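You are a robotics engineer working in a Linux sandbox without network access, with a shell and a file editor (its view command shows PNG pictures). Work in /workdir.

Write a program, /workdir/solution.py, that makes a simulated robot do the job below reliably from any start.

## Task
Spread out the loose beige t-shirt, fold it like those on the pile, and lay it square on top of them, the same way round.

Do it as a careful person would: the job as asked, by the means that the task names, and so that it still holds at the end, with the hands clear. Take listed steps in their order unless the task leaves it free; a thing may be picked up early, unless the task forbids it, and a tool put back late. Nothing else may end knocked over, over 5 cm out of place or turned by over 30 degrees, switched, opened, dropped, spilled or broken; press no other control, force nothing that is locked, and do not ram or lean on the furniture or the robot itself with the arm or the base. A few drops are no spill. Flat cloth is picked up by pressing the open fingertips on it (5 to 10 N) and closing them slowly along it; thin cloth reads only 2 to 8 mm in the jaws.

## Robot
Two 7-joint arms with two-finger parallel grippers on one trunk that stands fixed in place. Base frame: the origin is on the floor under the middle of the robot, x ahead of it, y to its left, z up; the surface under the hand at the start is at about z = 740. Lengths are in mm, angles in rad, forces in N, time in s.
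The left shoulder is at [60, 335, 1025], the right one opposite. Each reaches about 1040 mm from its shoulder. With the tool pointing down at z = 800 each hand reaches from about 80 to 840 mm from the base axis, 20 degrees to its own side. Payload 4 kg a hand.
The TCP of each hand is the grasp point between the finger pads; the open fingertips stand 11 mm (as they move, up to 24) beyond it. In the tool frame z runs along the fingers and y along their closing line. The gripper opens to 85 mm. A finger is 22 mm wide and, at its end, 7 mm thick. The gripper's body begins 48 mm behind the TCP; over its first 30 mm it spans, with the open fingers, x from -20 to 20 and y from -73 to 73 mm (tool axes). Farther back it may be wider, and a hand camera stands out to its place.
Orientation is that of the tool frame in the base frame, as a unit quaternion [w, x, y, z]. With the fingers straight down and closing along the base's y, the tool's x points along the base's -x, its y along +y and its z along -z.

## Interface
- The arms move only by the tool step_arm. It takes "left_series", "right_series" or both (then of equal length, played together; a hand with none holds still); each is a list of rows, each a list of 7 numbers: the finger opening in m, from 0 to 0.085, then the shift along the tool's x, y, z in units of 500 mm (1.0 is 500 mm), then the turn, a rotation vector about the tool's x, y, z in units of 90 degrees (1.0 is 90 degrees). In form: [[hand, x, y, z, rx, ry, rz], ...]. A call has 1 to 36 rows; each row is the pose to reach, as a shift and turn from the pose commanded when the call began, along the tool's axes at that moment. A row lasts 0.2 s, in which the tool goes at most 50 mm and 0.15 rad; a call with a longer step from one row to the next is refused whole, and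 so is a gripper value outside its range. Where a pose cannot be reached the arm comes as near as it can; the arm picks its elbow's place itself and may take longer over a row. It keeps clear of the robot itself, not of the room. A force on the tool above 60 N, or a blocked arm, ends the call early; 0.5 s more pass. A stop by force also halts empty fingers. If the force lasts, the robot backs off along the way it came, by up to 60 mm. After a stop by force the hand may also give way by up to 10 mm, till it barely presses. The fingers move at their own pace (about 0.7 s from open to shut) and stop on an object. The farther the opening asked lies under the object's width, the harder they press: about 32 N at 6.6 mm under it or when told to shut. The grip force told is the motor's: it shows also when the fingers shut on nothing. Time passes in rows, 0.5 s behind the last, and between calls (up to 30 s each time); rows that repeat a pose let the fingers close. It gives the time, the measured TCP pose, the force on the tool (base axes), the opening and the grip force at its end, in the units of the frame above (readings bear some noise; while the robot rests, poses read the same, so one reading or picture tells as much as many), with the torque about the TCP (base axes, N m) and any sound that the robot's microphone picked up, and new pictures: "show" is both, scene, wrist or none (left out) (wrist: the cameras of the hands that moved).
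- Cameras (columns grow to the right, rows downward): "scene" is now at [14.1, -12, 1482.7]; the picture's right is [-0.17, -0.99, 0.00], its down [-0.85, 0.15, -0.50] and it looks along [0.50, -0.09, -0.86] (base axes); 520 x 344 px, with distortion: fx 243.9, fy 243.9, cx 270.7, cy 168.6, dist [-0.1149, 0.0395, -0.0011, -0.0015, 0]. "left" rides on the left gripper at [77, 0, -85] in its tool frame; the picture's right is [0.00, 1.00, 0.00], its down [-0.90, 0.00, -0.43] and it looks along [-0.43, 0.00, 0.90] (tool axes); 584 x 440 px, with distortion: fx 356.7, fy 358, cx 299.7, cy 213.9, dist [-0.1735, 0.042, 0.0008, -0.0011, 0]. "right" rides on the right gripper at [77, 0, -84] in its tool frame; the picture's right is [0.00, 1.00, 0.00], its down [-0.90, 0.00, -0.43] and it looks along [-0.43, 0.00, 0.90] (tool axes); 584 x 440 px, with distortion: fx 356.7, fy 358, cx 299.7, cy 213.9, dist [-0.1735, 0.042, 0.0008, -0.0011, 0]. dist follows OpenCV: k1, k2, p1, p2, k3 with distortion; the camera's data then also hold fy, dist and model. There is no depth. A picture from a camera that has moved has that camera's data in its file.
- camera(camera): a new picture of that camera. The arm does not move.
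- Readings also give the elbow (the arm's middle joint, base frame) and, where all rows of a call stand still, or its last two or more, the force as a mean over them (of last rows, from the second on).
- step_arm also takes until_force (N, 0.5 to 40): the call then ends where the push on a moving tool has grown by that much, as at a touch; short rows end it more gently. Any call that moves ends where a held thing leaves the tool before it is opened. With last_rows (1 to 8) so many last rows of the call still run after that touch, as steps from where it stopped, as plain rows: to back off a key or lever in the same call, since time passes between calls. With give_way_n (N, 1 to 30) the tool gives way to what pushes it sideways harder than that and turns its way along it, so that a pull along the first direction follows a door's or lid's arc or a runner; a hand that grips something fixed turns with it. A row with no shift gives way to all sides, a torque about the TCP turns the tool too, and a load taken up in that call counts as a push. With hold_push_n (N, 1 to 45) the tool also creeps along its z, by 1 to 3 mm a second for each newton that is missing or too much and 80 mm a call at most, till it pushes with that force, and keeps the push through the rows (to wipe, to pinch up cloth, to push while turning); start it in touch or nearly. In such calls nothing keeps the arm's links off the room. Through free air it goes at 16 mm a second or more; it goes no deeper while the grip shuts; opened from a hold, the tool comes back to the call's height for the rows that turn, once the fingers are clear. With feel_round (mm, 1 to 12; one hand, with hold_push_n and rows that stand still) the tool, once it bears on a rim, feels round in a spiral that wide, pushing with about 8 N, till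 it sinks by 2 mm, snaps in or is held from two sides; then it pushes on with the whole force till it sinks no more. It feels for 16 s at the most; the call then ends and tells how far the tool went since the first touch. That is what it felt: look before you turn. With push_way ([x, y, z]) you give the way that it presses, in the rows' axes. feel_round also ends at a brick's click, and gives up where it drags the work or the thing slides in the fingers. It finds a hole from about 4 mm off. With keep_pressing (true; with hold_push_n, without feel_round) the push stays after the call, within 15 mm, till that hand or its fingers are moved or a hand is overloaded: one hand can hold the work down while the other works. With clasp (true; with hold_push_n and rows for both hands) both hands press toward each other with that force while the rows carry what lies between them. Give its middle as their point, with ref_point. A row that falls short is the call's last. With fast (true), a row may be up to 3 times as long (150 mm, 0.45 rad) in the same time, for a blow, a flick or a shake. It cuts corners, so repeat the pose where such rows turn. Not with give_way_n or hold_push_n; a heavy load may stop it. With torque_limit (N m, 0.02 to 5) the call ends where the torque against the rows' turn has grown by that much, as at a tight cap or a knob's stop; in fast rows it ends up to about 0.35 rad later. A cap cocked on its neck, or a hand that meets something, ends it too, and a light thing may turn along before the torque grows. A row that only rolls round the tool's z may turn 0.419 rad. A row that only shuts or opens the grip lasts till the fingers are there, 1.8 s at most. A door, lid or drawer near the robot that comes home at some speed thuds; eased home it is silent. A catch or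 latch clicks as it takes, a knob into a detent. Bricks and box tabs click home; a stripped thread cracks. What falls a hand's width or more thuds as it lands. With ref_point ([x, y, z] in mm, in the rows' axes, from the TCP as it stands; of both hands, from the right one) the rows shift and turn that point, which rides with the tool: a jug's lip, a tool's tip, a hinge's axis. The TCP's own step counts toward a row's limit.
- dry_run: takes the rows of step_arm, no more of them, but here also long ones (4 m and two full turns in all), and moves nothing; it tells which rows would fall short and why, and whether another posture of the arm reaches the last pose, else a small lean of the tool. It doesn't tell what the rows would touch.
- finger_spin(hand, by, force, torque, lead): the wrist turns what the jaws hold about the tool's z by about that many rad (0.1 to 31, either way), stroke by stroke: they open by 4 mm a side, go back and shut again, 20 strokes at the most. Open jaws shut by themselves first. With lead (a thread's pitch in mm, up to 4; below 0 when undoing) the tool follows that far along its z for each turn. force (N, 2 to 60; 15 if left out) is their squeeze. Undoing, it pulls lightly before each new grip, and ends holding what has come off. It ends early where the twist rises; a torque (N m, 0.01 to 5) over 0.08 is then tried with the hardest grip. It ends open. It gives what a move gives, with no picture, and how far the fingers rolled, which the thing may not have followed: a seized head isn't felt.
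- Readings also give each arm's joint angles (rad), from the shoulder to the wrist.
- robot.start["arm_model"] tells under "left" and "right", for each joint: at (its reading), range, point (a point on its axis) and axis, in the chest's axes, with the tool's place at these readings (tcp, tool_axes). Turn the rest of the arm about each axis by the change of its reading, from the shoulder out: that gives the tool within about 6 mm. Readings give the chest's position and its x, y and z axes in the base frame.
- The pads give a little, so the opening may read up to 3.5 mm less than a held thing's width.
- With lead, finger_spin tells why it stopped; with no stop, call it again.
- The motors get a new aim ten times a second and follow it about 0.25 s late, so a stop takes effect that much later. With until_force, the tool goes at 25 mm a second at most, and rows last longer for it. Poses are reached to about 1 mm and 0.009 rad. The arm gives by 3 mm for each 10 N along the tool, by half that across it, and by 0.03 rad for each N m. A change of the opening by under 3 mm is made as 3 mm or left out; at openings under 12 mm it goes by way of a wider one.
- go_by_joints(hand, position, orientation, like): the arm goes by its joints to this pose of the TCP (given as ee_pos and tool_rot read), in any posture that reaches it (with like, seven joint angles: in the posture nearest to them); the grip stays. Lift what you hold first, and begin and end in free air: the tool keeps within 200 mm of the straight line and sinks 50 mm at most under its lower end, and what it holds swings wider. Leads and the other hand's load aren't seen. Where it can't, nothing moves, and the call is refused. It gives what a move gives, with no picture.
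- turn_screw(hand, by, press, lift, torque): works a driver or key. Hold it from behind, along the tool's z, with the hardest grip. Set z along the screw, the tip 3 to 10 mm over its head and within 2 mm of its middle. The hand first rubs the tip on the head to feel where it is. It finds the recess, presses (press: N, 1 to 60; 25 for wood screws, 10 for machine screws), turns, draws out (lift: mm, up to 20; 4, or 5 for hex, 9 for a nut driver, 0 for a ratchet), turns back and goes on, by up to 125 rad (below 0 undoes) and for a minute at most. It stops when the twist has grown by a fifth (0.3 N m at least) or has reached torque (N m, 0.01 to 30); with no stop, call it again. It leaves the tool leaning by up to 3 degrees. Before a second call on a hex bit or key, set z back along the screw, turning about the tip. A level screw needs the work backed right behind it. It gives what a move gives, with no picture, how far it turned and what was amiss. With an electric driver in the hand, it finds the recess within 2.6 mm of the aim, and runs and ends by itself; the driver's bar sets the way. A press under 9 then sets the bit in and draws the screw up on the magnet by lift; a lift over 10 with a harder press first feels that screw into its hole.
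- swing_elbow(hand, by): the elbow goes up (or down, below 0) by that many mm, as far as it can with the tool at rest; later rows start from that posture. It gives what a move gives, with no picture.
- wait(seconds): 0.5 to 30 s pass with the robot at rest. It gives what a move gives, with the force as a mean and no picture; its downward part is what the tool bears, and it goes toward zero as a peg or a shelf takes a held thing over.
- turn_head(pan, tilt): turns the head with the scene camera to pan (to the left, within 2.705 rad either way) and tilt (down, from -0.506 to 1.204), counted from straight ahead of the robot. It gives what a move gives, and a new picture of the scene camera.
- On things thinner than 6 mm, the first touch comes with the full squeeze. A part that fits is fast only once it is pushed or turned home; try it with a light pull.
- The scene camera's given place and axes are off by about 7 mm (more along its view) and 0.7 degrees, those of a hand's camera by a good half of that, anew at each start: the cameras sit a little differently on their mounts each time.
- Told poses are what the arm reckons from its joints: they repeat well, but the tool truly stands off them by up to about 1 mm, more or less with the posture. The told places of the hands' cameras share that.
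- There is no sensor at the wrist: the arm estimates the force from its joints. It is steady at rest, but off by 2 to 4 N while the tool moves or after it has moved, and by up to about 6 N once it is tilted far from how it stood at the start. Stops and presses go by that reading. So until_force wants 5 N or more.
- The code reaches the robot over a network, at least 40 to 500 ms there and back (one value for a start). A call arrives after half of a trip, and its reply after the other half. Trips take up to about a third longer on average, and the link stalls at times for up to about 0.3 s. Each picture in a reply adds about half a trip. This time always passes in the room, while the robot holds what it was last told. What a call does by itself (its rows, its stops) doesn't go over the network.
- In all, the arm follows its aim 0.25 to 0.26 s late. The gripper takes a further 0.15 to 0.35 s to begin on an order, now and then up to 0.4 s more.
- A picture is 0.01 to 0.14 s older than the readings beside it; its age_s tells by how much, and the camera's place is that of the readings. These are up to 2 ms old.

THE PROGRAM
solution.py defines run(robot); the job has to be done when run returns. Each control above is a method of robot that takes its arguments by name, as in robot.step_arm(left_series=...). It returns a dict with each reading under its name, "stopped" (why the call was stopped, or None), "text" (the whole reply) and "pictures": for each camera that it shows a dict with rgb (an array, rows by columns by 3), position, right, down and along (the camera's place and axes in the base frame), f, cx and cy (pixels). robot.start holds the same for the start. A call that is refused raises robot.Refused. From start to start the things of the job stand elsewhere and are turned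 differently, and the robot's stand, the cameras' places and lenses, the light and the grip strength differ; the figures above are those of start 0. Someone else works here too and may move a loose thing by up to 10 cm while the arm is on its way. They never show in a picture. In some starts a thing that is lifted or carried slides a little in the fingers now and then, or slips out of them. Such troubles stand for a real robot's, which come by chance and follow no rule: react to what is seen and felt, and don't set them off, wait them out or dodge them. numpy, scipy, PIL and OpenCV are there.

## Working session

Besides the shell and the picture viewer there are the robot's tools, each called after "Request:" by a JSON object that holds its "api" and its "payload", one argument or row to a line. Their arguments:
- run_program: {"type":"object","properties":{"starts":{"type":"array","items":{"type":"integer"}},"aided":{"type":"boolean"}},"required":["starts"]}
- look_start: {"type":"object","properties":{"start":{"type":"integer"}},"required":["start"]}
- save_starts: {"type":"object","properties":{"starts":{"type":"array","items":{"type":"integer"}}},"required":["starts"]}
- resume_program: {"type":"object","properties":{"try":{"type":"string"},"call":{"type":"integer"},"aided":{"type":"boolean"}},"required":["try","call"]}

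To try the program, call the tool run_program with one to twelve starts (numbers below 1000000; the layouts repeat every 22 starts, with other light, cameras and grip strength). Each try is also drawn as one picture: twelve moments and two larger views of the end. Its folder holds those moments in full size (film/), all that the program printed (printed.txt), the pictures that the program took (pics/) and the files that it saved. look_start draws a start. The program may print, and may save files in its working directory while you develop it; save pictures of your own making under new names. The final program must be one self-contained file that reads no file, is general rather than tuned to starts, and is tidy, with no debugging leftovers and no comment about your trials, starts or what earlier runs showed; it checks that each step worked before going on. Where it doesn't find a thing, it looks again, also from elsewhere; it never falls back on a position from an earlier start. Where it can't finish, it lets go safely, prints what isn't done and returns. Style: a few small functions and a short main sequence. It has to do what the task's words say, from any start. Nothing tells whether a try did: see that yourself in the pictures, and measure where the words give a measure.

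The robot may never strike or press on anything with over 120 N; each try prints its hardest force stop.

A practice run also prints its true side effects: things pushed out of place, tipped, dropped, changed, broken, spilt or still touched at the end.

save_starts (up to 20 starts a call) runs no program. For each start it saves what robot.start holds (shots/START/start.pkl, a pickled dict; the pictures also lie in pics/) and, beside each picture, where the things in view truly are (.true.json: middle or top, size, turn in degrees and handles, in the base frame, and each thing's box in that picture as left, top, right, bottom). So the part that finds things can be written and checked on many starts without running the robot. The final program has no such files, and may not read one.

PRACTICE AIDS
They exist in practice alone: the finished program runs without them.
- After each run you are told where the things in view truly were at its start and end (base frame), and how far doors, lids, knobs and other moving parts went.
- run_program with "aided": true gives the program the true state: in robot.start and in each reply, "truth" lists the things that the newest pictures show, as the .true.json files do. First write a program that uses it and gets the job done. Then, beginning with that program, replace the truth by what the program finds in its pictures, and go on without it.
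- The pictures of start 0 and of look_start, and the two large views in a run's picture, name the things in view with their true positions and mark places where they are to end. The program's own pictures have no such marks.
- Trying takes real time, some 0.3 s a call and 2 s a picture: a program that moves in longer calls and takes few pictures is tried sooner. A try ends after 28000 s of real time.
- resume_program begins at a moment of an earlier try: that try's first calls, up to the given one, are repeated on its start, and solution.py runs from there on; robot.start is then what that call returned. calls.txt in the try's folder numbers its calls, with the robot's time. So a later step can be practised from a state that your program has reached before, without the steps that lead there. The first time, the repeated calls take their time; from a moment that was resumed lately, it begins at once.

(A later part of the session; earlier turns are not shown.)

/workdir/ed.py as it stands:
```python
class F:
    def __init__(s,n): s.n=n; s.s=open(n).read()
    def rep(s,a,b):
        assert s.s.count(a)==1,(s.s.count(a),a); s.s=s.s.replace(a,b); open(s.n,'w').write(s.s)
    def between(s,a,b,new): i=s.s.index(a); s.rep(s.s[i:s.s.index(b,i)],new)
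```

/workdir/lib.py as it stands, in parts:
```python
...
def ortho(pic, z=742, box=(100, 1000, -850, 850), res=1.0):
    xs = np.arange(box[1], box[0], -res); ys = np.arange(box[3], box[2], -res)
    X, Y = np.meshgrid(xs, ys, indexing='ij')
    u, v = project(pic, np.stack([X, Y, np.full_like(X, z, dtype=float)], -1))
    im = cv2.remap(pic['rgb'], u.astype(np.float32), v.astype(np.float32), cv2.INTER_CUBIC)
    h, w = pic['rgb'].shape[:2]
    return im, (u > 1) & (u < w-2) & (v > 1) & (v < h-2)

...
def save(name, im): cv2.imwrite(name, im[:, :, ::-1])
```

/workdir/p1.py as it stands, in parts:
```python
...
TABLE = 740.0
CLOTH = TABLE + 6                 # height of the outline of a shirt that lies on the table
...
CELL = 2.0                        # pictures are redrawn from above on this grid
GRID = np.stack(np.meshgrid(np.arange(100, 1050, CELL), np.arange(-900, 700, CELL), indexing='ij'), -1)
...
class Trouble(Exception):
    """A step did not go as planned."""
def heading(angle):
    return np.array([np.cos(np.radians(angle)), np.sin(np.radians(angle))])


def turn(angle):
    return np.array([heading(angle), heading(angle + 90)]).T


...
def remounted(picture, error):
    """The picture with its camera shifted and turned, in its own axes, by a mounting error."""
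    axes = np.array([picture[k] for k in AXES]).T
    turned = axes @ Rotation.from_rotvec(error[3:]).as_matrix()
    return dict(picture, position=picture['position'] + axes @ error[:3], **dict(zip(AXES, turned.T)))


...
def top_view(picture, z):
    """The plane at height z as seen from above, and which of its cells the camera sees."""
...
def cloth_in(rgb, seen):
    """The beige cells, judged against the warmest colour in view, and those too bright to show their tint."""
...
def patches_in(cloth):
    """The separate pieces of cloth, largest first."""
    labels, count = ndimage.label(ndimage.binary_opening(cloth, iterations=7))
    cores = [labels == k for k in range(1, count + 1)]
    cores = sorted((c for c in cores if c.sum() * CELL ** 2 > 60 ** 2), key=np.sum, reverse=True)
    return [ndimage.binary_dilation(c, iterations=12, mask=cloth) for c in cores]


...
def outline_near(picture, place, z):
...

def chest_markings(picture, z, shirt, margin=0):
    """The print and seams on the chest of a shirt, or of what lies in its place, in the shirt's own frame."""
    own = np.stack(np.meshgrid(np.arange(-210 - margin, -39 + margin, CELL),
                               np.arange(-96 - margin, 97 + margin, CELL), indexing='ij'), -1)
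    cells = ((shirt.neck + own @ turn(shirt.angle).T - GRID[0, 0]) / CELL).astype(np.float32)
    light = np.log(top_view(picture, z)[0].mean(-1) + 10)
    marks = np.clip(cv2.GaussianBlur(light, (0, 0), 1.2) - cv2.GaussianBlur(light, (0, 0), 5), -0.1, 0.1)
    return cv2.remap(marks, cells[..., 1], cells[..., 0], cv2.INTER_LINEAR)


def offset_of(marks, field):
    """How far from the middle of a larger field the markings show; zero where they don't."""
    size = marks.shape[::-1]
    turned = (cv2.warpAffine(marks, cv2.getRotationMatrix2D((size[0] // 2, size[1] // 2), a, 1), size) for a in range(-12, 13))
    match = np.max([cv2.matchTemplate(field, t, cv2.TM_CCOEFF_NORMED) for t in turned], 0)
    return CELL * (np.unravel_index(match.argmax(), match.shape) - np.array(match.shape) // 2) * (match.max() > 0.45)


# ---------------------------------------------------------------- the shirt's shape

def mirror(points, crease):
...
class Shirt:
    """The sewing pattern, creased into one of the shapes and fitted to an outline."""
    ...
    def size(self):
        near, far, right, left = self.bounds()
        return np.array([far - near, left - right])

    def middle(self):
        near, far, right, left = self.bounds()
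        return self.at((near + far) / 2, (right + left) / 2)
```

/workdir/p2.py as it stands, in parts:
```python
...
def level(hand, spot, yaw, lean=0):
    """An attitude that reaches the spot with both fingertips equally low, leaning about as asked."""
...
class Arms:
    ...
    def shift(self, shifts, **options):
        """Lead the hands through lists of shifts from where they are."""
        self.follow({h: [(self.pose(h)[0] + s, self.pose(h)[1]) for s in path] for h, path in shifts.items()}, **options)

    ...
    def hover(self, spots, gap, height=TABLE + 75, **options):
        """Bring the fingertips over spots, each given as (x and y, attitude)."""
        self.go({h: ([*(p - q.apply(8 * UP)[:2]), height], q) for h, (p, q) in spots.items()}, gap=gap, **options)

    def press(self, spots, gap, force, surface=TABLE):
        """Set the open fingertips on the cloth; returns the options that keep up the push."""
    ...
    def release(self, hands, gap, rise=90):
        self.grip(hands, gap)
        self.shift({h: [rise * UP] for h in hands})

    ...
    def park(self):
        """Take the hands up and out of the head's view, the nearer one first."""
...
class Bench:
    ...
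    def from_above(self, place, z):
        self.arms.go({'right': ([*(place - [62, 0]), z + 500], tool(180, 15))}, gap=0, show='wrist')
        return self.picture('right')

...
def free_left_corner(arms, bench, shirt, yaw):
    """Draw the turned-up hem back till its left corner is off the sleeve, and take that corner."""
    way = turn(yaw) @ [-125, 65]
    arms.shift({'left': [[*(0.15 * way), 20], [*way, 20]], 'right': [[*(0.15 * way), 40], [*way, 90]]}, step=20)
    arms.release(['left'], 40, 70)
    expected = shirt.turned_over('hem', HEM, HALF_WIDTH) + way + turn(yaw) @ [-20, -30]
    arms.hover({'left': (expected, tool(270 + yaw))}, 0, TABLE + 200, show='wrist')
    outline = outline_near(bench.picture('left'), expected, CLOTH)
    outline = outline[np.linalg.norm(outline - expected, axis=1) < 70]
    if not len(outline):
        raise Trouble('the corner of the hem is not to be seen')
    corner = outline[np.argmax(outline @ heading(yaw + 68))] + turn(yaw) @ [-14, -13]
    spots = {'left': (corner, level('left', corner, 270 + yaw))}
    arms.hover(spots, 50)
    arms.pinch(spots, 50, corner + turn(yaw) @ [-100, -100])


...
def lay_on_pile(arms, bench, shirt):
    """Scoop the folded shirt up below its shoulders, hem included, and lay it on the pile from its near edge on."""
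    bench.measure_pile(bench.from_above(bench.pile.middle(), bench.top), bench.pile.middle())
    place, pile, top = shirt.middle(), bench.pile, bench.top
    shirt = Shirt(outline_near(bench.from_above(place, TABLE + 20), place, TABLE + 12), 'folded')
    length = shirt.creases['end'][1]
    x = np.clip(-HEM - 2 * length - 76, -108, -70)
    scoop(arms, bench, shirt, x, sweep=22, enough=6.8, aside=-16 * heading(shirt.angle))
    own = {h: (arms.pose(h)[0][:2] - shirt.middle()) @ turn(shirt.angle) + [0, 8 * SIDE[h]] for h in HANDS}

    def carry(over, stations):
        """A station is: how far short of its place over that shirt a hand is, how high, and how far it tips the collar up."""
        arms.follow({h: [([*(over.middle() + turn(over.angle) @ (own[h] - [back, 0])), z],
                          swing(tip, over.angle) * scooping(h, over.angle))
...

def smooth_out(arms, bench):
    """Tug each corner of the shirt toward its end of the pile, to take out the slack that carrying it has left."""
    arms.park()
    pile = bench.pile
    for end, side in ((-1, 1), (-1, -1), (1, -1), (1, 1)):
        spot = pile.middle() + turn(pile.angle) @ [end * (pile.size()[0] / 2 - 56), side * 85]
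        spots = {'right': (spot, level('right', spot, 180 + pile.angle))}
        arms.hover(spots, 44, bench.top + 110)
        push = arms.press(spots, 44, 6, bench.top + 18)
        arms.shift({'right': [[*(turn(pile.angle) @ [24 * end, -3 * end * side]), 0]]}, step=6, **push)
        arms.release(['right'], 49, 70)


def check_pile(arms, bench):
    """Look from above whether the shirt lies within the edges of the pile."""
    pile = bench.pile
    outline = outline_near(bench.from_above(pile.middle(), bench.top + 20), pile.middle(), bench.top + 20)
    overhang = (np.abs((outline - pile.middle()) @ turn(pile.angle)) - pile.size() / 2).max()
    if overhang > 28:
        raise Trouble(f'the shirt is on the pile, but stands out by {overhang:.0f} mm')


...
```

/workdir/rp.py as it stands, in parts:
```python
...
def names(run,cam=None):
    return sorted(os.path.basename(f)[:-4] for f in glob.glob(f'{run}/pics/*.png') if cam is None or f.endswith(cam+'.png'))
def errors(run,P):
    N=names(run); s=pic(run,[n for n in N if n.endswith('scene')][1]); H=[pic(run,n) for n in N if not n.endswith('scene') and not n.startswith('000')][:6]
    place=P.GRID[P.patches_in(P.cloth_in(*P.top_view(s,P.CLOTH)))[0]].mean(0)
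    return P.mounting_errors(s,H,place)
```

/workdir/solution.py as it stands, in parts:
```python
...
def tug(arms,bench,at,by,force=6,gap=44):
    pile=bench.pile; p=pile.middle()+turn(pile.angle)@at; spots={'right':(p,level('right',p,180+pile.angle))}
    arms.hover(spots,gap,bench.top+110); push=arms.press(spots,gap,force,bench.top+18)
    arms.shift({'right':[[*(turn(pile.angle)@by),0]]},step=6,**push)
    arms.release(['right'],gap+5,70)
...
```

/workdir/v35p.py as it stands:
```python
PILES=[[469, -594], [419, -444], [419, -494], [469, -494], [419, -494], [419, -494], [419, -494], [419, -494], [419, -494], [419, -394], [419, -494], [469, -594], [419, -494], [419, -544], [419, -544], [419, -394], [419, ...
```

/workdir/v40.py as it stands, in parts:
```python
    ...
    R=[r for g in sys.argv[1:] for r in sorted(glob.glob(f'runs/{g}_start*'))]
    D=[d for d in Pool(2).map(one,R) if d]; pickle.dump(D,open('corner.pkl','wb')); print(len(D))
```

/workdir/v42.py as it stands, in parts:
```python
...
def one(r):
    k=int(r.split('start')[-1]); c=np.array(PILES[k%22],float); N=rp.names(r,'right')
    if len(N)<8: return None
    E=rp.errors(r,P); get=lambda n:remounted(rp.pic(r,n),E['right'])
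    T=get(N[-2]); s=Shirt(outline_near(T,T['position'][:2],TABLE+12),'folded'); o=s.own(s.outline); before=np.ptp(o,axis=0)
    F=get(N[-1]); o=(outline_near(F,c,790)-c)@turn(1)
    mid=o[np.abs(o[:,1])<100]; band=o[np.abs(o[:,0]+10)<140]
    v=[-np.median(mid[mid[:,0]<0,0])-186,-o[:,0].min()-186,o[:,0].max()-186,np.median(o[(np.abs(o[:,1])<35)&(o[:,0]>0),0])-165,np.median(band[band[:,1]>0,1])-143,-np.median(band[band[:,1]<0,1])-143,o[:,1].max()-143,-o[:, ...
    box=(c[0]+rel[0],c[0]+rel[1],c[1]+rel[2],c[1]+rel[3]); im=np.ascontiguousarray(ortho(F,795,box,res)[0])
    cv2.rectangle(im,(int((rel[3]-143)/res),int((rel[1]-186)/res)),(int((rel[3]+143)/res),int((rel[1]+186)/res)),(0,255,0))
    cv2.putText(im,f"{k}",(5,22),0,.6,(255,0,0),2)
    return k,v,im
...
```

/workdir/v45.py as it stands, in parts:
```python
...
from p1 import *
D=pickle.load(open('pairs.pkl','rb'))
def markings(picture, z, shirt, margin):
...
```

Request:
{"api": "resume_program", "payload": {
  "try": "047_start233",
  "call": 125,
  "aided": true
}}

```text
start 233: the program ran to its end; ended at 450 s after 46 calls; force stops 0; side effects: none; picture: runs/049_start233/film.png
truly, at the start (base frame, mm): beige t-shirt middle [508.0, -30.0, 745.0], its own corners (two of the hem, then the upper outer ends) [[510.0, 305.0, 748.0], [758.0, -125.0, 742.0], [480.0, -194.0, 752.0], [556.0, 295.0, 741.0]], the middle of its top edge [699.0, -63.0, 742.0], 54% lying open; folded beige t-shirt middle [419.0, -544.0, 769.0], turned -89.0 degrees; folded beige t-shirt middle [436.0, -539.0, 749.0], turned -91.0 degrees
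truly, at the end (base frame, mm): beige t-shirt middle [416.0, -548.0, 792.0], its own corners (two of the hem, then the upper outer ends) [[536.0, -473.0, 786.0], [525.0, -575.0, 785.0], [498.0, -490.0, 792.0], [470.0, -598.0, 791.0]], the middle of its top edge [584.0, -554.0, 781.0], 28% lying open; blue laundry tote middle [695.0, 500.0, 782.0], turned 0.0 degrees
```

```bash
cd /workdir; grep -h "RUN\|RES\|CRASH\|Error" runs/049*/log.txt; python v35.py 4 49
```

```text
RUN /workdir/runs/047_start233 350.9 [(10.699999999999989, '/workdir/runs/047_start233')]
RES 233 old chest [18. 14.] near l/r  -4 -32 neck  -9 y   8 len 345 h 39 ny [ 115. -145.] f [[148.0, 146.0], [171.0, -122.0]] hem [[110.0, 78.0], [103.0, -22.0]]
RES 233 side25 chest [20.  4.] near l/r  -7 -31 neck  -5 y  -3 len 348 h 41 ny [ 113. -146.] f [[149.0, 140.0], [170.0, -131.0]] hem [[112.0, 72.0], [104.0, -28.0]]
RES 233 side25 chest [ 22. -12.] near l/r -13 -30 neck  -1 y -17 len 350 h 44 ny [ 111. -146.] f [[147.0, 135.0], [166.0, -146.0]] hem [[114.0, 64.0], [105.0, -40.0]]
RES 233 back25f9 chest [24.  2.] near l/r -12 -30 neck   0 y -10 len 351 h 42 ny [ 112. -146.] f [[159.0, 136.0], [168.0, -138.0]] hem [[117.0, 71.0], [106.0, -31.0]]
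```

View /workdir/pics/s.png

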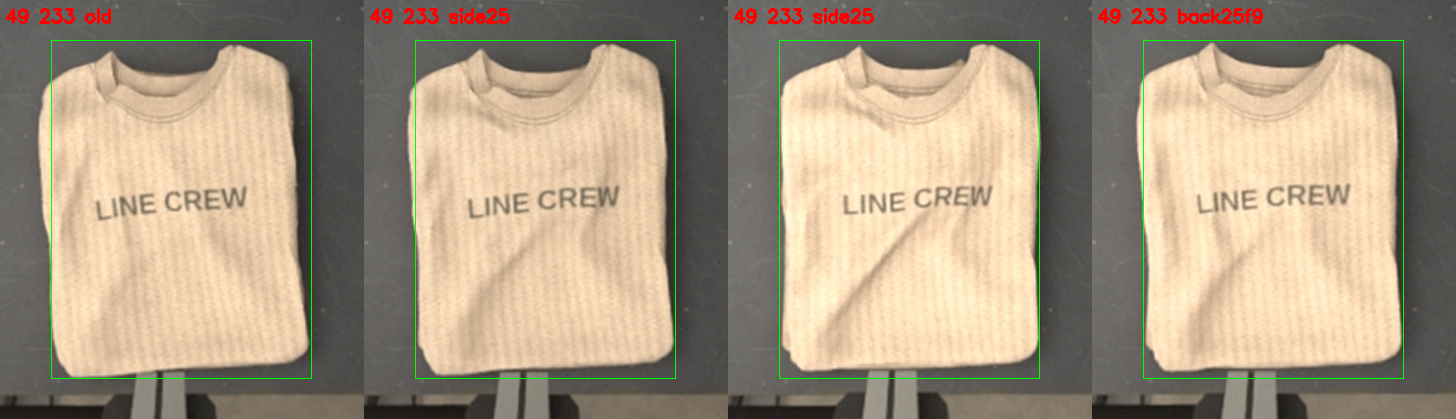

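```bash
cd /workdir && python - <<'EOF'
from ed import F
f=F('p1.py')
f.between('def chest_markings','def offset_of','''def chest_markings(picture, z, shirt, margin=0):
    """The print and seams on the chest of a folded shirt, or of what lies in its place, in that shirt's axes."""
    own = np.stack(np.meshgrid(np.arange(-46 - margin, 127 + margin, CELL),
                               np.arange(-96 - margin, 97 + margin, CELL), indexing='ij'), -1)
    cells = ((shirt.middle() + own @ turn(shirt.angle).T - GRID[0, 0]) / CELL).astype(np.float32)
    light = np.log(top_view(picture, z)[0].mean(-1) + 10)
    marks = np.clip(cv2.GaussianBlur(light, (0, 0), 1.2) - cv2.GaussianBlur(light, (0, 0), 5), -0.1, 0.1)
    return cv2.remap(marks, cells[..., 1], cells[..., 0], cv2.INTER_LINEAR)


''')
f.between('def offset_of','# ---------------------------------------------------------------- the shirt','''def offset_of(marks, field):
    """How far from the middle of a larger field the markings show; zero where they don't show."""
    rows, columns = marks.shape
    turns = (cv2.getRotationMatrix2D((columns // 2, rows // 2), angle, 1) for angle in range(-12, 13))
    match = np.max([cv2.matchTemplate(field, cv2.warpAffine(marks, t, (columns, rows)), cv2.TM_CCOEFF_NORMED) for t in turns], 0)
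    best = np.unravel_index(match.argmax(), match.shape)
    return CELL * (best - np.array(match.shape) // 2) if match[best] > 0.45 else np.zeros(2)


''')
f=F('p2.py')
f.rep('''    outline = outline_near(bench.picture('left'), expected, CLOTH)
    outline = outline[np.linalg.norm(outline - expected, axis=1) < 70]
    if not len(outline):
        raise Trouble('the corner of the hem is not to be seen')
    corner = outline[np.argmax(outline @ heading(yaw + 68))] + turn(yaw) @ [-14, -13]
''','''    cloth = GRID[cloth_in(*top_view(bench.picture('left'), CLOTH))]
    cloth = cloth[np.linalg.norm(cloth - expected, axis=1) < 58]
    if not len(cloth):
        raise Trouble('the corner of the hem is not to be seen')
    corner = cloth[np.argmax(cloth @ heading(yaw + 68))] + turn(yaw) @ [-14, -13]
''')
f.rep('''    shirt = Shirt(outline_near(bench.from_above(place, TABLE + 20), place, TABLE + 12), 'folded')
''','''    picture = bench.from_above(place, TABLE + 20)
    shirt = Shirt(outline_near(picture, place, TABLE + 12), 'folded')
    bench.chest = chest_markings(picture, TABLE + 18, shirt)
''')
f.between('def smooth_out','def check_pile','''def tug(arms, bench, spot, way):
    """Press on the shirt on the pile and draw it a little way; both are given in the pile's axes."""
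    pile = bench.pile
    spot = pile.middle() + turn(pile.angle) @ spot
    spots = {'right': (spot, level('right', spot, 180 + pile.angle))}
    arms.hover(spots, 44, bench.top + 110)
    push = arms.press(spots, 44, 6, bench.top + 18)
    arms.shift({'right': [[*(turn(pile.angle) @ way), 0]]}, step=6, **push)
    arms.release(['right'], 49, 70)


def square_up(arms, bench, tolerance):
    """Look from above, and draw the chest sideways till it lies over the middle of the pile."""
    for _ in range(3):
        picture = bench.from_above(bench.pile.middle(), bench.top + 20)
        off = offset_of(bench.chest, chest_markings(picture, bench.top + 30, bench.pile, margin=60))[1]
        if abs(off) <= tolerance:
            return
        tug(arms, bench, [70, -50 * np.sign(off)], [0, -np.sign(off) * min(abs(off) + 7, 35)])


def smooth_out(arms, bench):
    """Square the shirt up, and tug each corner toward its end of the pile to take out the slack."""
    arms.park()
    square_up(arms, bench, 9)
    for end, side in ((-1, 1), (-1, -1), (1, -1), (1, 1)):
        tug(arms, bench, [end * (bench.pile.size()[0] / 2 - 56), side * 85], [24 * end, -3 * end * side])
    square_up(arms, bench, 15)


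''')
EOF
cat > v46.py <<'EOF'
import pickle,numpy as np,warnings
from p1 import *
V={'same':(None,0),'dark':(115,0),'b245':(245,0),'b270':(270,0),'b300':(300,0),'blue':(150,6),'blue240':(240,8),'red':(180,75)}
def alter(p,z,b,w):
    rgb,seen=top_view(p,z); m=np.median(rgb[patches_in(cloth_in(rgb,seen))[0]],0); g=np.ones(3)
    if b: g=g*b/m[1]; d=(w-(m[0]-m[2])*g[1])/2 if w else 0; g=g+[d/m[0],0,-d/m[2]]
    return dict(p,rgb=np.clip(p['rgb']*g,0,255).astype('u1'))
D=pickle.load(open('corner.pkl','rb')); ref={}
for n,(b,w) in V.items():
    E=[]
    for d in D:
        c=GRID[cloth_in(*top_view(alter(d['pic'],746,b,w),CLOTH))]; c=c[np.linalg.norm(c-d['expected'],axis=1)<58]
        c=(c[np.argmax(c@heading(d['yaw']+68))]-d['expected'])@turn(d['yaw']) if len(c) else np.array([999,999]); ref.setdefault(d['run'],c); E.append(np.linalg.norm(c-ref[d['run']]))
    print('corner',n,np.round(sorted(E)[-4:]))
print({k[-3:]:v.round().tolist() for k,v in ref.items()})
D=pickle.load(open('pairs.pkl','rb')); ref={}
for n in('same','dark','b270','b300'):
    E=[]
    for i,d in enumerate(D):
        o=offset_of(chest_markings(alter(d['table'],750,*V[n]),TABLE+18,d['shirt']),chest_markings(alter(d['now'],790,*V[n]),797,d['pileS'],60)); ref.setdefault(i,o); E.append(abs(o[1]-ref[i][1]))
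    print('chest',n,np.round(sorted(E)[-4:]))
print([(D[i]['k'],int(v[1])) for i,v in ref.items() if D[i]['tag']=='end' or D[i]['run']=='047'])
EOF
python v46.py; cat p1.py p2.py dbg.py > solution.py; python mock.py; grep -c . /tmp/m/log.txt; grep -n "CRASH\|Error" /tmp/m/log.txt; grep -c square_up /tmp/m/log.txt
```

```text
corner same [0. 0. 0. 0.]
corner dark [0. 0. 0. 0.]
corner b245 [2. 2. 2. 3.]
corner b270 [4. 4. 4. 4.]
corner b300 [4. 4. 4. 7.]
corner blue [0. 0. 0. 0.]
corner blue240 [0. 0. 0. 2.]
corner red [0. 2. 2. 4.]
{'198': [-11.0, 28.0], '199': [-14.0, 1.0], '204': [-13.0, -4.0], '205': [-11.0, 8.0], '206': [-7.0, -2.0], '207': [-6.0, 27.0], '208': [-14.0, 10.0], '209': [-14.0, 3.0], '210': [-9.0, 0.0], '211': [-15.0, 2.0], '212': [-14.0, 11.0], '213': [-14.0, 11.0], '214': [-12.0, -3.0], '215': [-14.0, 24.0], '216': [-10.0, 11.0], '217': [-3.0, -4.0], '218': [-10.0, -3.0], '219': [-16.0, 4.0], '220': [-11.0, 3.0], '221': [-4.0, 1.0], '222': [-17.0, 12.0], '223': [-11.0, 28.0], '229': [-15.0, 22.0], '230': [-18.0, -5.0], '231': [-8.0, 9.0], '232': [-17.0, 0.0], '233': [-16.0, 9.0], '234': [-18.0, 9.0], '235': [-15.0, 12.0], '236': [-11.0, -5.0], '237': [-15.0, 11.0], '238': [-14.0, 11.0], '239': [-15.0, 5.0], '240': [-7.0, 9.0], '241': [-13.0, 11.0]}
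chest same [0. 0. 0. 0.]
chest dark [0. 0. 0. 0.]
chest b270 [2. 2. 2. 2.]
chest b300 [2. 2. 2. 2.]
[(198, -22), (199, -2), (204, 12), (205, 6), (206, -6), (207, 12), (208, -10), (209, -8), (210, 0), (211, 24), (212, -4), (213, -14), (214, 8), (215, -8), (216, -10), (217, -2), (218, 2), (219, 8), (220, -10), (221, -2), (222, -4), (223, -16), (229, 10), (231, -8), (232, -18), (233, 26), (234, 14), (235, 4), (236, -6), (237, 8), (238, 0), (239, 12), (240, 6), (241, 2)]
202
22
```

```bash
cd /workdir && cat p1.py p2.py > solution.py && cp p1.py p1_050.py && cp p2.py p2_050.py && sed -i 's/T=get(N\[-2\])/T=get(N[6])/' v42.py
```

```text
(no output)
```

Request:
{"api": "run_program", "payload": {
  "starts": [242,243,244,245,246,247,248,249,250,251,252,253]
}}

```text
start 242: the program ran to its end; ended at 459 s after 157 calls; force stops 0; side effects: none; picture: runs/050_start242/film.png
truly, at the start (base frame, mm): beige t-shirt middle [467.0, -50.0, 745.0], its own corners (two of the hem, then the upper outer ends) [[486.0, 284.0, 748.0], [712.0, -157.0, 742.0], [431.0, -213.0, 752.0], [531.0, 272.0, 741.0]], the middle of its top edge [656.0, -93.0, 742.0], 54% lying open; folded beige t-shirt middle [469.0, -594.0, 769.0], turned -89.0 degrees; folded beige t-shirt middle [486.0, -589.0, 749.0], turned -91.0 degrees
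truly, at the end (base frame, mm): beige t-shirt middle [459.0, -597.0, 793.0], its own corners (two of the hem, then the upper outer ends) [[579.0, -537.0, 781.0], [573.0, -671.0, 791.0], [532.0, -553.0, 795.0], [523.0, -660.0, 799.0]], the middle of its top edge [637.0, -591.0, 781.0], 28% lying open; folded beige t-shirt middle [469.0, -594.0, 769.0], turned -89.0 degrees; folded beige t-shirt middle [486.0, -589.0, 749.0], turned -91.0 degrees; blue laundry tote middle [745.0, 450.0, 782.0], turned 0.0 degrees

start 243: the program ran to its end; ended at 478 s after 188 calls; force stops 0; side effects: none; picture: runs/050_start243/film.png
truly, at the start (base frame, mm): beige t-shirt middle [452.0, 79.0, 745.0], its own corners (two of the hem, then the upper outer ends) [[456.0, 414.0, 748.0], [702.0, -18.0, 742.0], [423.0, -85.0, 752.0], [502.0, 403.0, 741.0]], the middle of its top edge [643.0, 45.0, 742.0], 54% lying open; folded beige t-shirt middle [419.0, -444.0, 769.0], turned -89.0 degrees; folded beige t-shirt middle [436.0, -439.0, 749.0], turned -91.0 degrees
truly, at the end (base frame, mm): beige t-shirt middle [405.0, -446.0, 792.0], its own corners (two of the hem, then the upper outer ends) [[522.0, -406.0, 781.0], [519.0, -524.0, 789.0], [490.0, -408.0, 799.0], [486.0, -515.0, 803.0]], the middle of its top edge [580.0, -427.0, 781.0], 28% lying open; folded beige t-shirt middle [418.0, -444.0, 769.0], turned -89.0 degrees; folded beige t-shirt middle [436.0, -439.0, 749.0], turned -91.0 degrees; blue laundry tote middle [695.0, 600.0, 782.0], turned 0.0 degrees

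start 244: the program ran to its end; ended at 461 s after 163 calls; force stops 0; side effects: none; picture: runs/050_start244/film.png
truly, at the start (base frame, mm): beige t-shirt middle [466.0, 31.0, 745.0], its own corners (two of the hem, then the upper outer ends) [[445.0, 365.0, 748.0], [722.0, -46.0, 742.0], [449.0, -135.0, 752.0], [491.0, 358.0, 741.0]], the middle of its top edge [658.0, 11.0, 742.0], 54% lying open; folded beige t-shirt middle [419.0, -494.0, 769.0], turned -89.0 degrees; folded beige t-shirt middle [436.0, -489.0, 749.0], turned -91.0 degrees
truly, at the end (base frame, mm): beige t-shirt middle [405.0, -496.0, 791.0], its own corners (two of the hem, then the upper outer ends) [[532.0, -441.0, 784.0], [518.0, -532.0, 785.0], [492.0, -429.0, 798.0], [472.0, -555.0, 791.0]], the middle of its top edge [583.0, -496.0, 781.0], 28% lying open; folded beige t-shirt middle [419.0, -494.0, 769.0], turned -89.0 degrees; blue laundry tote middle [695.0, 550.0, 782.0], turned 0.0 degrees; folded beige t-shirt middle [436.0, -489.0, 749.0], turned -91.0 degrees

start 245: the program ran to its end; ended at 433 s after 156 calls; force stops 0; side effects: none; picture: runs/050_start245/film.png
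truly, at the start (base frame, mm): beige t-shirt middle [502.0, 20.0, 745.0], its own corners (two of the hem, then the upper outer ends) [[522.0, 354.0, 748.0], [747.0, -88.0, 742.0], [465.0, -143.0, 752.0], [567.0, 341.0, 741.0]], the middle of its top edge [691.0, -23.0, 742.0], 54% lying open; folded beige t-shirt middle [469.0, -494.0, 769.0], turned -89.0 degrees; folded beige t-shirt middle [486.0, -489.0, 749.0], turned -91.0 degrees
truly, at the end (base frame, mm): beige t-shirt middle [460.0, -494.0, 793.0], its own corners (two of the hem, then the upper outer ends) [[588.0, -428.0, 781.0], [575.0, -540.0, 792.0], [548.0, -426.0, 794.0], [545.0, -522.0, 790.0]], the middle of its top edge [638.0, -489.0, 781.0], 28% lying open; folded beige t-shirt middle [469.0, -494.0, 769.0], turned -89.0 degrees; folded beige t-shirt middle [486.0, -489.0, 749.0], turned -91.0 degrees; blue laundry tote middle [745.0, 550.0, 782.0], turned 0.0 degrees

start 246: the program ran to its end; ended at 392 s after 156 calls; force stops 0; side effects: none; picture: runs/050_start246/film.png
truly, at the start (base frame, mm): beige t-shirt middle [511.0, 1.0, 745.0], its own corners (two of the hem, then the upper outer ends) [[524.0, 335.0, 748.0], [759.0, -102.0, 742.0], [478.0, -163.0, 752.0], [570.0, 324.0, 741.0]], the middle of its top edge [701.0, -38.0, 742.0], 54% lying open; blue laundry tote middle [695.0, 550.0, 782.0], turned 0.0 degrees; folded beige t-shirt middle [419.0, -494.0, 769.0], turned -89.0 degrees; folded beige t-shirt middle [436.0, -489.0, 749.0], turned -91.0 degrees
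truly, at the end (base frame, mm): beige t-shirt middle [401.0, -496.0, 792.0], its own corners (two of the hem, then the upper outer ends) [[516.0, -418.0, 786.0], [503.0, -520.0, 786.0], [463.0, -433.0, 788.0], [467.0, -549.0, 792.0]], the middle of its top edge [588.0, -503.0, 781.0], 29% lying open; folded beige t-shirt middle [419.0, -494.0, 769.0], turned -89.0 degrees; blue laundry tote middle [695.0, 550.0, 782.0], turned 0.0 degrees; folded beige t-shirt middle [436.0, -489.0, 749.0], turned -91.0 degrees

start 247: the program ran to its end; ended at 442 s after 156 calls; force stops 0; side effects: none; picture: runs/050_start247/film.png
truly, at the start (base frame, mm): beige t-shirt middle [422.0, 51.0, 745.0], its own corners (two of the hem, then the upper outer ends) [[431.0, 385.0, 748.0], [670.0, -50.0, 742.0], [390.0, -113.0, 752.0], [476.0, 374.0, 741.0]], the middle of its top edge [612.0, 13.0, 742.0], 54% lying open; folded beige t-shirt middle [419.0, -494.0, 769.0], turned -89.0 degrees; folded beige t-shirt middle [436.0, -489.0, 749.0], turned -91.0 degrees
truly, at the end (base frame, mm): beige t-shirt middle [403.0, -491.0, 793.0], its own corners (two of the hem, then the upper outer ends) [[535.0, -437.0, 781.0], [508.0, -552.0, 789.0], [486.0, -429.0, 805.0], [462.0, -552.0, 794.0]], the middle of its top edge [576.0, -494.0, 781.0], 28% lying open; folded beige t-shirt middle [419.0, -494.0, 769.0], turned -89.0 degrees; blue laundry tote middle [695.0, 550.0, 782.0], turned 0.0 degrees; folded beige t-shirt middle [436.0, -489.0, 749.0], turned -91.0 degrees

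start 248: the program ran to its end; ended at 388 s after 156 calls; force stops 0; side effects: none; picture: runs/050_start248/film.png
truly, at the start (base frame, mm): beige t-shirt middle [465.0, 42.0, 745.0], its own corners (two of the hem, then the upper outer ends) [[479.0, 376.0, 748.0], [712.0, -62.0, 742.0], [432.0, -122.0, 752.0], [524.0, 364.0, 741.0]], the middle of its top edge [655.0, 2.0, 742.0], 54% lying open; folded beige t-shirt middle [419.0, -494.0, 769.0], turned -89.0 degrees; folded beige t-shirt middle [436.0, -489.0, 749.0], turned -91.0 degrees
truly, at the end (base frame, mm): beige t-shirt middle [404.0, -492.0, 793.0], its own corners (two of the hem, then the upper outer ends) [[530.0, -414.0, 781.0], [522.0, -525.0, 785.0], [486.0, -420.0, 802.0], [462.0, -546.0, 789.0]], the middle of its top edge [586.0, -483.0, 781.0], 29% lying open; folded beige t-shirt middle [419.0, -494.0, 769.0], turned -89.0 degrees; blue laundry tote middle [695.0, 550.0, 782.0], turned 0.0 degrees; folded beige t-shirt middle [436.0, -489.0, 749.0], turned -91.0 degrees

start 249: the program ran to its end; ended at 387 s after 156 calls; force stops 0; side effects: none; picture: runs/050_start249/film.png
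truly, at the start (base frame, mm): beige t-shirt middle [485.0, 54.0, 745.0], its own corners (two of the hem, then the upper outer ends) [[532.0, 385.0, 748.0], [721.0, -74.0, 742.0], [436.0, -106.0, 752.0], [576.0, 369.0, 741.0]], the middle of its top edge [670.0, -5.0, 742.0], 54% lying open
truly, at the end (base frame, mm): beige t-shirt middle [400.0, -488.0, 794.0], its own corners (two of the hem, then the upper outer ends) [[515.0, -412.0, 781.0], [502.0, -513.0, 792.0], [484.0, -425.0, 803.0], [467.0, -550.0, 805.0]], the middle of its top edge [583.0, -491.0, 781.0], 28% lying open; folded beige t-shirt middle [419.0, -494.0, 769.0], turned -89.0 degrees; blue laundry tote middle [695.0, 550.0, 782.0], turned 0.0 degrees; folded beige t-shirt middle [436.0, -489.0, 749.0], turned -91.0 degrees

start 250: the program ran to its end; ended at 394 s after 156 calls; force stops 0; side effects: none; picture: runs/050_start250/film.png
truly, at the start (base frame, mm): beige t-shirt middle [439.0, 9.0, 745.0], its own corners (two of the hem, then the upper outer ends) [[472.0, 342.0, 748.0], [680.0, -109.0, 742.0], [396.0, -153.0, 752.0], [517.0, 327.0, 741.0]], the middle of its top edge [626.0, -42.0, 742.0], 54% lying open; blue laundry tote middle [695.0, 550.0, 782.0], turned 0.0 degrees; folded beige t-shirt middle [419.0, -494.0, 769.0], turned -89.0 degrees; folded beige t-shirt middle [436.0, -489.0, 749.0], turned -91.0 degrees
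truly, at the end (base frame, mm): beige t-shirt middle [403.0, -489.0, 793.0], its own corners (two of the hem, then the upper outer ends) [[520.0, -398.0, 781.0], [529.0, -526.0, 782.0], [492.0, -432.0, 793.0], [486.0, -536.0, 802.0]], the middle of its top edge [586.0, -496.0, 781.0], 29% lying open; folded beige t-shirt middle [419.0, -494.0, 769.0], turned -89.0 degrees; blue laundry tote middle [695.0, 550.0, 782.0], turned 0.0 degrees; folded beige t-shirt middle [436.0, -489.0, 749.0], turned -91.0 degrees

start 251: the program ran to its end; ended at 400 s after 156 calls; force stops 0; side effects: none; picture: runs/050_start251/film.png
truly, at the start (base frame, mm): beige t-shirt middle [461.0, 156.0, 745.0], its own corners (two of the hem, then the upper outer ends) [[478.0, 490.0, 748.0], [707.0, 50.0, 742.0], [426.0, -7.0, 752.0], [523.0, 478.0, 741.0]], the middle of its top edge [650.0, 114.0, 742.0], 54% lying open; folded beige t-shirt middle [419.0, -394.0, 769.0], turned -89.0 degrees; folded beige t-shirt middle [436.0, -389.0, 749.0], turned -91.0 degrees; blue laundry tote middle [695.0, 650.0, 782.0], turned 0.0 degrees
truly, at the end (base frame, mm): beige t-shirt middle [408.0, -396.0, 792.0], its own corners (two of the hem, then the upper outer ends) [[516.0, -327.0, 787.0], [515.0, -426.0, 789.0], [504.0, -337.0, 792.0], [477.0, -448.0, 795.0]], the middle of its top edge [587.0, -397.0, 781.0], 29% lying open; folded beige t-shirt middle [419.0, -394.0, 769.0], turned -89.0 degrees; folded beige t-shirt middle [436.0, -389.0, 749.0], turned -91.0 degrees; blue laundry tote middle [695.0, 650.0, 782.0], turned 0.0 degrees

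start 252: the program ran to its end; ended at 409 s after 156 calls; force stops 0; side effects: none; picture: runs/050_start252/film.png
truly, at the start (base frame, mm): beige t-shirt middle [464.0, 48.0, 745.0], its own corners (two of the hem, then the upper outer ends) [[535.0, 375.0, 748.0], [689.0, -97.0, 742.0], [402.0, -107.0, 752.0], [578.0, 355.0, 741.0]], the middle of its top edge [644.0, -24.0, 742.0], 54% lying open; folded beige t-shirt middle [419.0, -494.0, 769.0], turned -89.0 degrees; folded beige t-shirt middle [436.0, -489.0, 749.0], turned -91.0 degrees
truly, at the end (base frame, mm): beige t-shirt middle [399.0, -492.0, 791.0], its own corners (two of the hem, then the upper outer ends) [[518.0, -415.0, 781.0], [506.0, -541.0, 786.0], [488.0, -450.0, 790.0], [485.0, -518.0, 793.0]], the middle of its top edge [584.0, -493.0, 781.0], 30% lying open; folded beige t-shirt middle [419.0, -494.0, 769.0], turned -89.0 degrees; blue laundry tote middle [695.0, 550.0, 782.0], turned 0.0 degrees; folded beige t-shirt middle [436.0, -489.0, 749.0], turned -91.0 degrees

start 253: the program ran to its end; ended at 394 s after 157 calls; force stops 0; side effects: none; picture: runs/050_start253/film.png
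truly, at the start (base frame, mm): beige t-shirt middle [466.0, -101.0, 745.0], its own corners (two of the hem, then the upper outer ends) [[487.0, 233.0, 748.0], [711.0, -210.0, 742.0], [429.0, -264.0, 752.0], [532.0, 220.0, 741.0]], the middle of its top edge [655.0, -145.0, 742.0], 54% lying open; folded beige t-shirt middle [469.0, -594.0, 769.0], turned -89.0 degrees; folded beige t-shirt middle [486.0, -589.0, 749.0], turned -91.0 degrees
truly, at the end (base frame, mm): beige t-shirt middle [461.0, -598.0, 792.0], its own corners (two of the hem, then the upper outer ends) [[598.0, -546.0, 782.0], [578.0, -638.0, 788.0], [528.0, -546.0, 798.0], [520.0, -665.0, 789.0]], the middle of its top edge [632.0, -589.0, 781.0], 28% lying open; folded beige t-shirt middle [469.0, -594.0, 769.0], turned -89.0 degrees; folded beige t-shirt middle [486.0, -589.0, 749.0], turned -91.0 degrees; blue laundry tote middle [745.0, 450.0, 782.0], turned 0.0 degrees
```

```bash
cd /workdir; python v42.py 50 2>/dev/null
```

```text
242 near  nan (max    1) peak    2 neck    2 | left   -3 right    1 | max l    2 r    8 | size  375  296  table  372  286
243 near  nan (max   -3) peak   -3 neck   -6 | left   -5 right   -3 | max l    2 r    5 | size  366  292  table  375  290
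244 near  nan (max   -3) peak    2 neck   -2 | left   -3 right   -7 | max l    1 r    4 | size  371  291  table  367  291
245 near  nan (max   -1) peak    2 neck    2 | left   -5 right   -9 | max l    2 r   -1 | size  373  286  table  368  284
246 near  nan (max    1) peak    2 neck    2 | left   -2 right  -10 | max l    1 r   -5 | size  375  282  table  386  280
247 near  nan (max   -1) peak   -6 neck  -10 | left    2 right   -9 | max l    6 r    1 | size  365  293  table  364  282
248 near  nan (max   -7) peak    6 neck    4 | left   -1 right   -9 | max l    6 r   -4 | size  371  288  table  368  283
249 near  nan (max    1) peak    0 neck   -2 | left   -1 right  -13 | max l    5 r   -8 | size  374  283  table  376  278
250 near  nan (max   -5) peak    4 neck    4 | left    4 right  -10 | max l   10 r    1 | size  371  297  table  370  284
251 near  nan (max   -3) peak    4 neck    1 | left    1 right   -9 | max l    6 r   -1 | size  373  291  table  371  290
252 near  nan (max   13) peak   -2 neck   -4 | left    3 right    3 | max l    6 r    7 | size  383  298  table  379  293
253 near  -14 (max   -5) peak    2 neck   -2 | left   -6 right   -0 | max l   -2 r    8 | size  369  291  table  374  284
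median [ nan  -2.   2.  -0.  -2.  -9.   3.   1. 372. 291. 371. 284.]
```

View /workdir/pics/s.png

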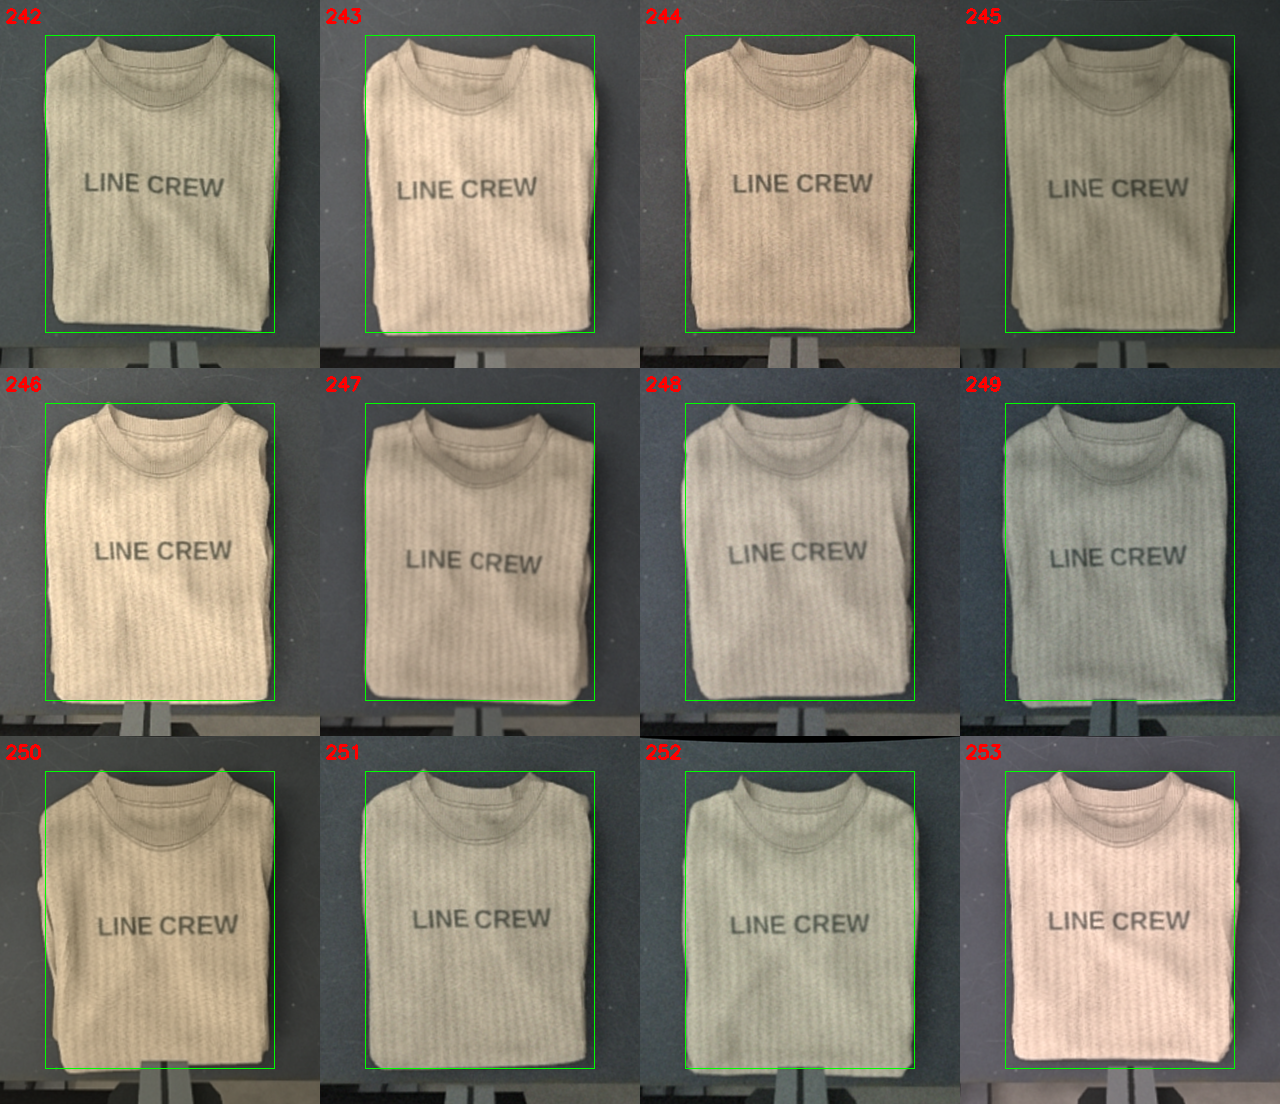

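```bash
cd /workdir && cat runs/050_start24*/printed.txt runs/050_start25*/printed.txt; cat > v47.py <<'EOF'
import sys,glob,cv2,numpy as np,rp,p1 as P
from lib import save,ortho
from v35p import PILES
r=glob.glob(f'runs/{int(sys.argv[1]):03d}_start{sys.argv[2]}')[0]; E=rp.errors(r,P); c=PILES[int(sys.argv[2])%22]; ims=[]
for n in rp.names(r):
    if int(n[:3])<70 or n.endswith('left'): continue
    p=P.remounted(rp.pic(r,n),E[n.split('_')[1]])
    if n.endswith('scene'): im=ortho(p,746,(120,960,c[1]+495-420,c[1]+495+420),3.3)[0]
    else: q=p['position'][:2]-[30,0]; im=ortho(p,p['position'][2]-590,(q[0]-230,q[0]+230,q[1]-230,q[1]+230),1.8)[0]
    im=np.ascontiguousarray(cv2.resize(im,(256,256))); cv2.putText(im,n,(5,20),0,.6,(255,0,0),2); ims.append(im)
while len(ims)%5: ims.append(ims[0]*0)
save('pics/s.png',np.vstack([np.hstack(ims[i:i+5]) for i in range(0,len(ims),5)]))
EOF
python v47.py 50 243
```

```text
(no output)
```

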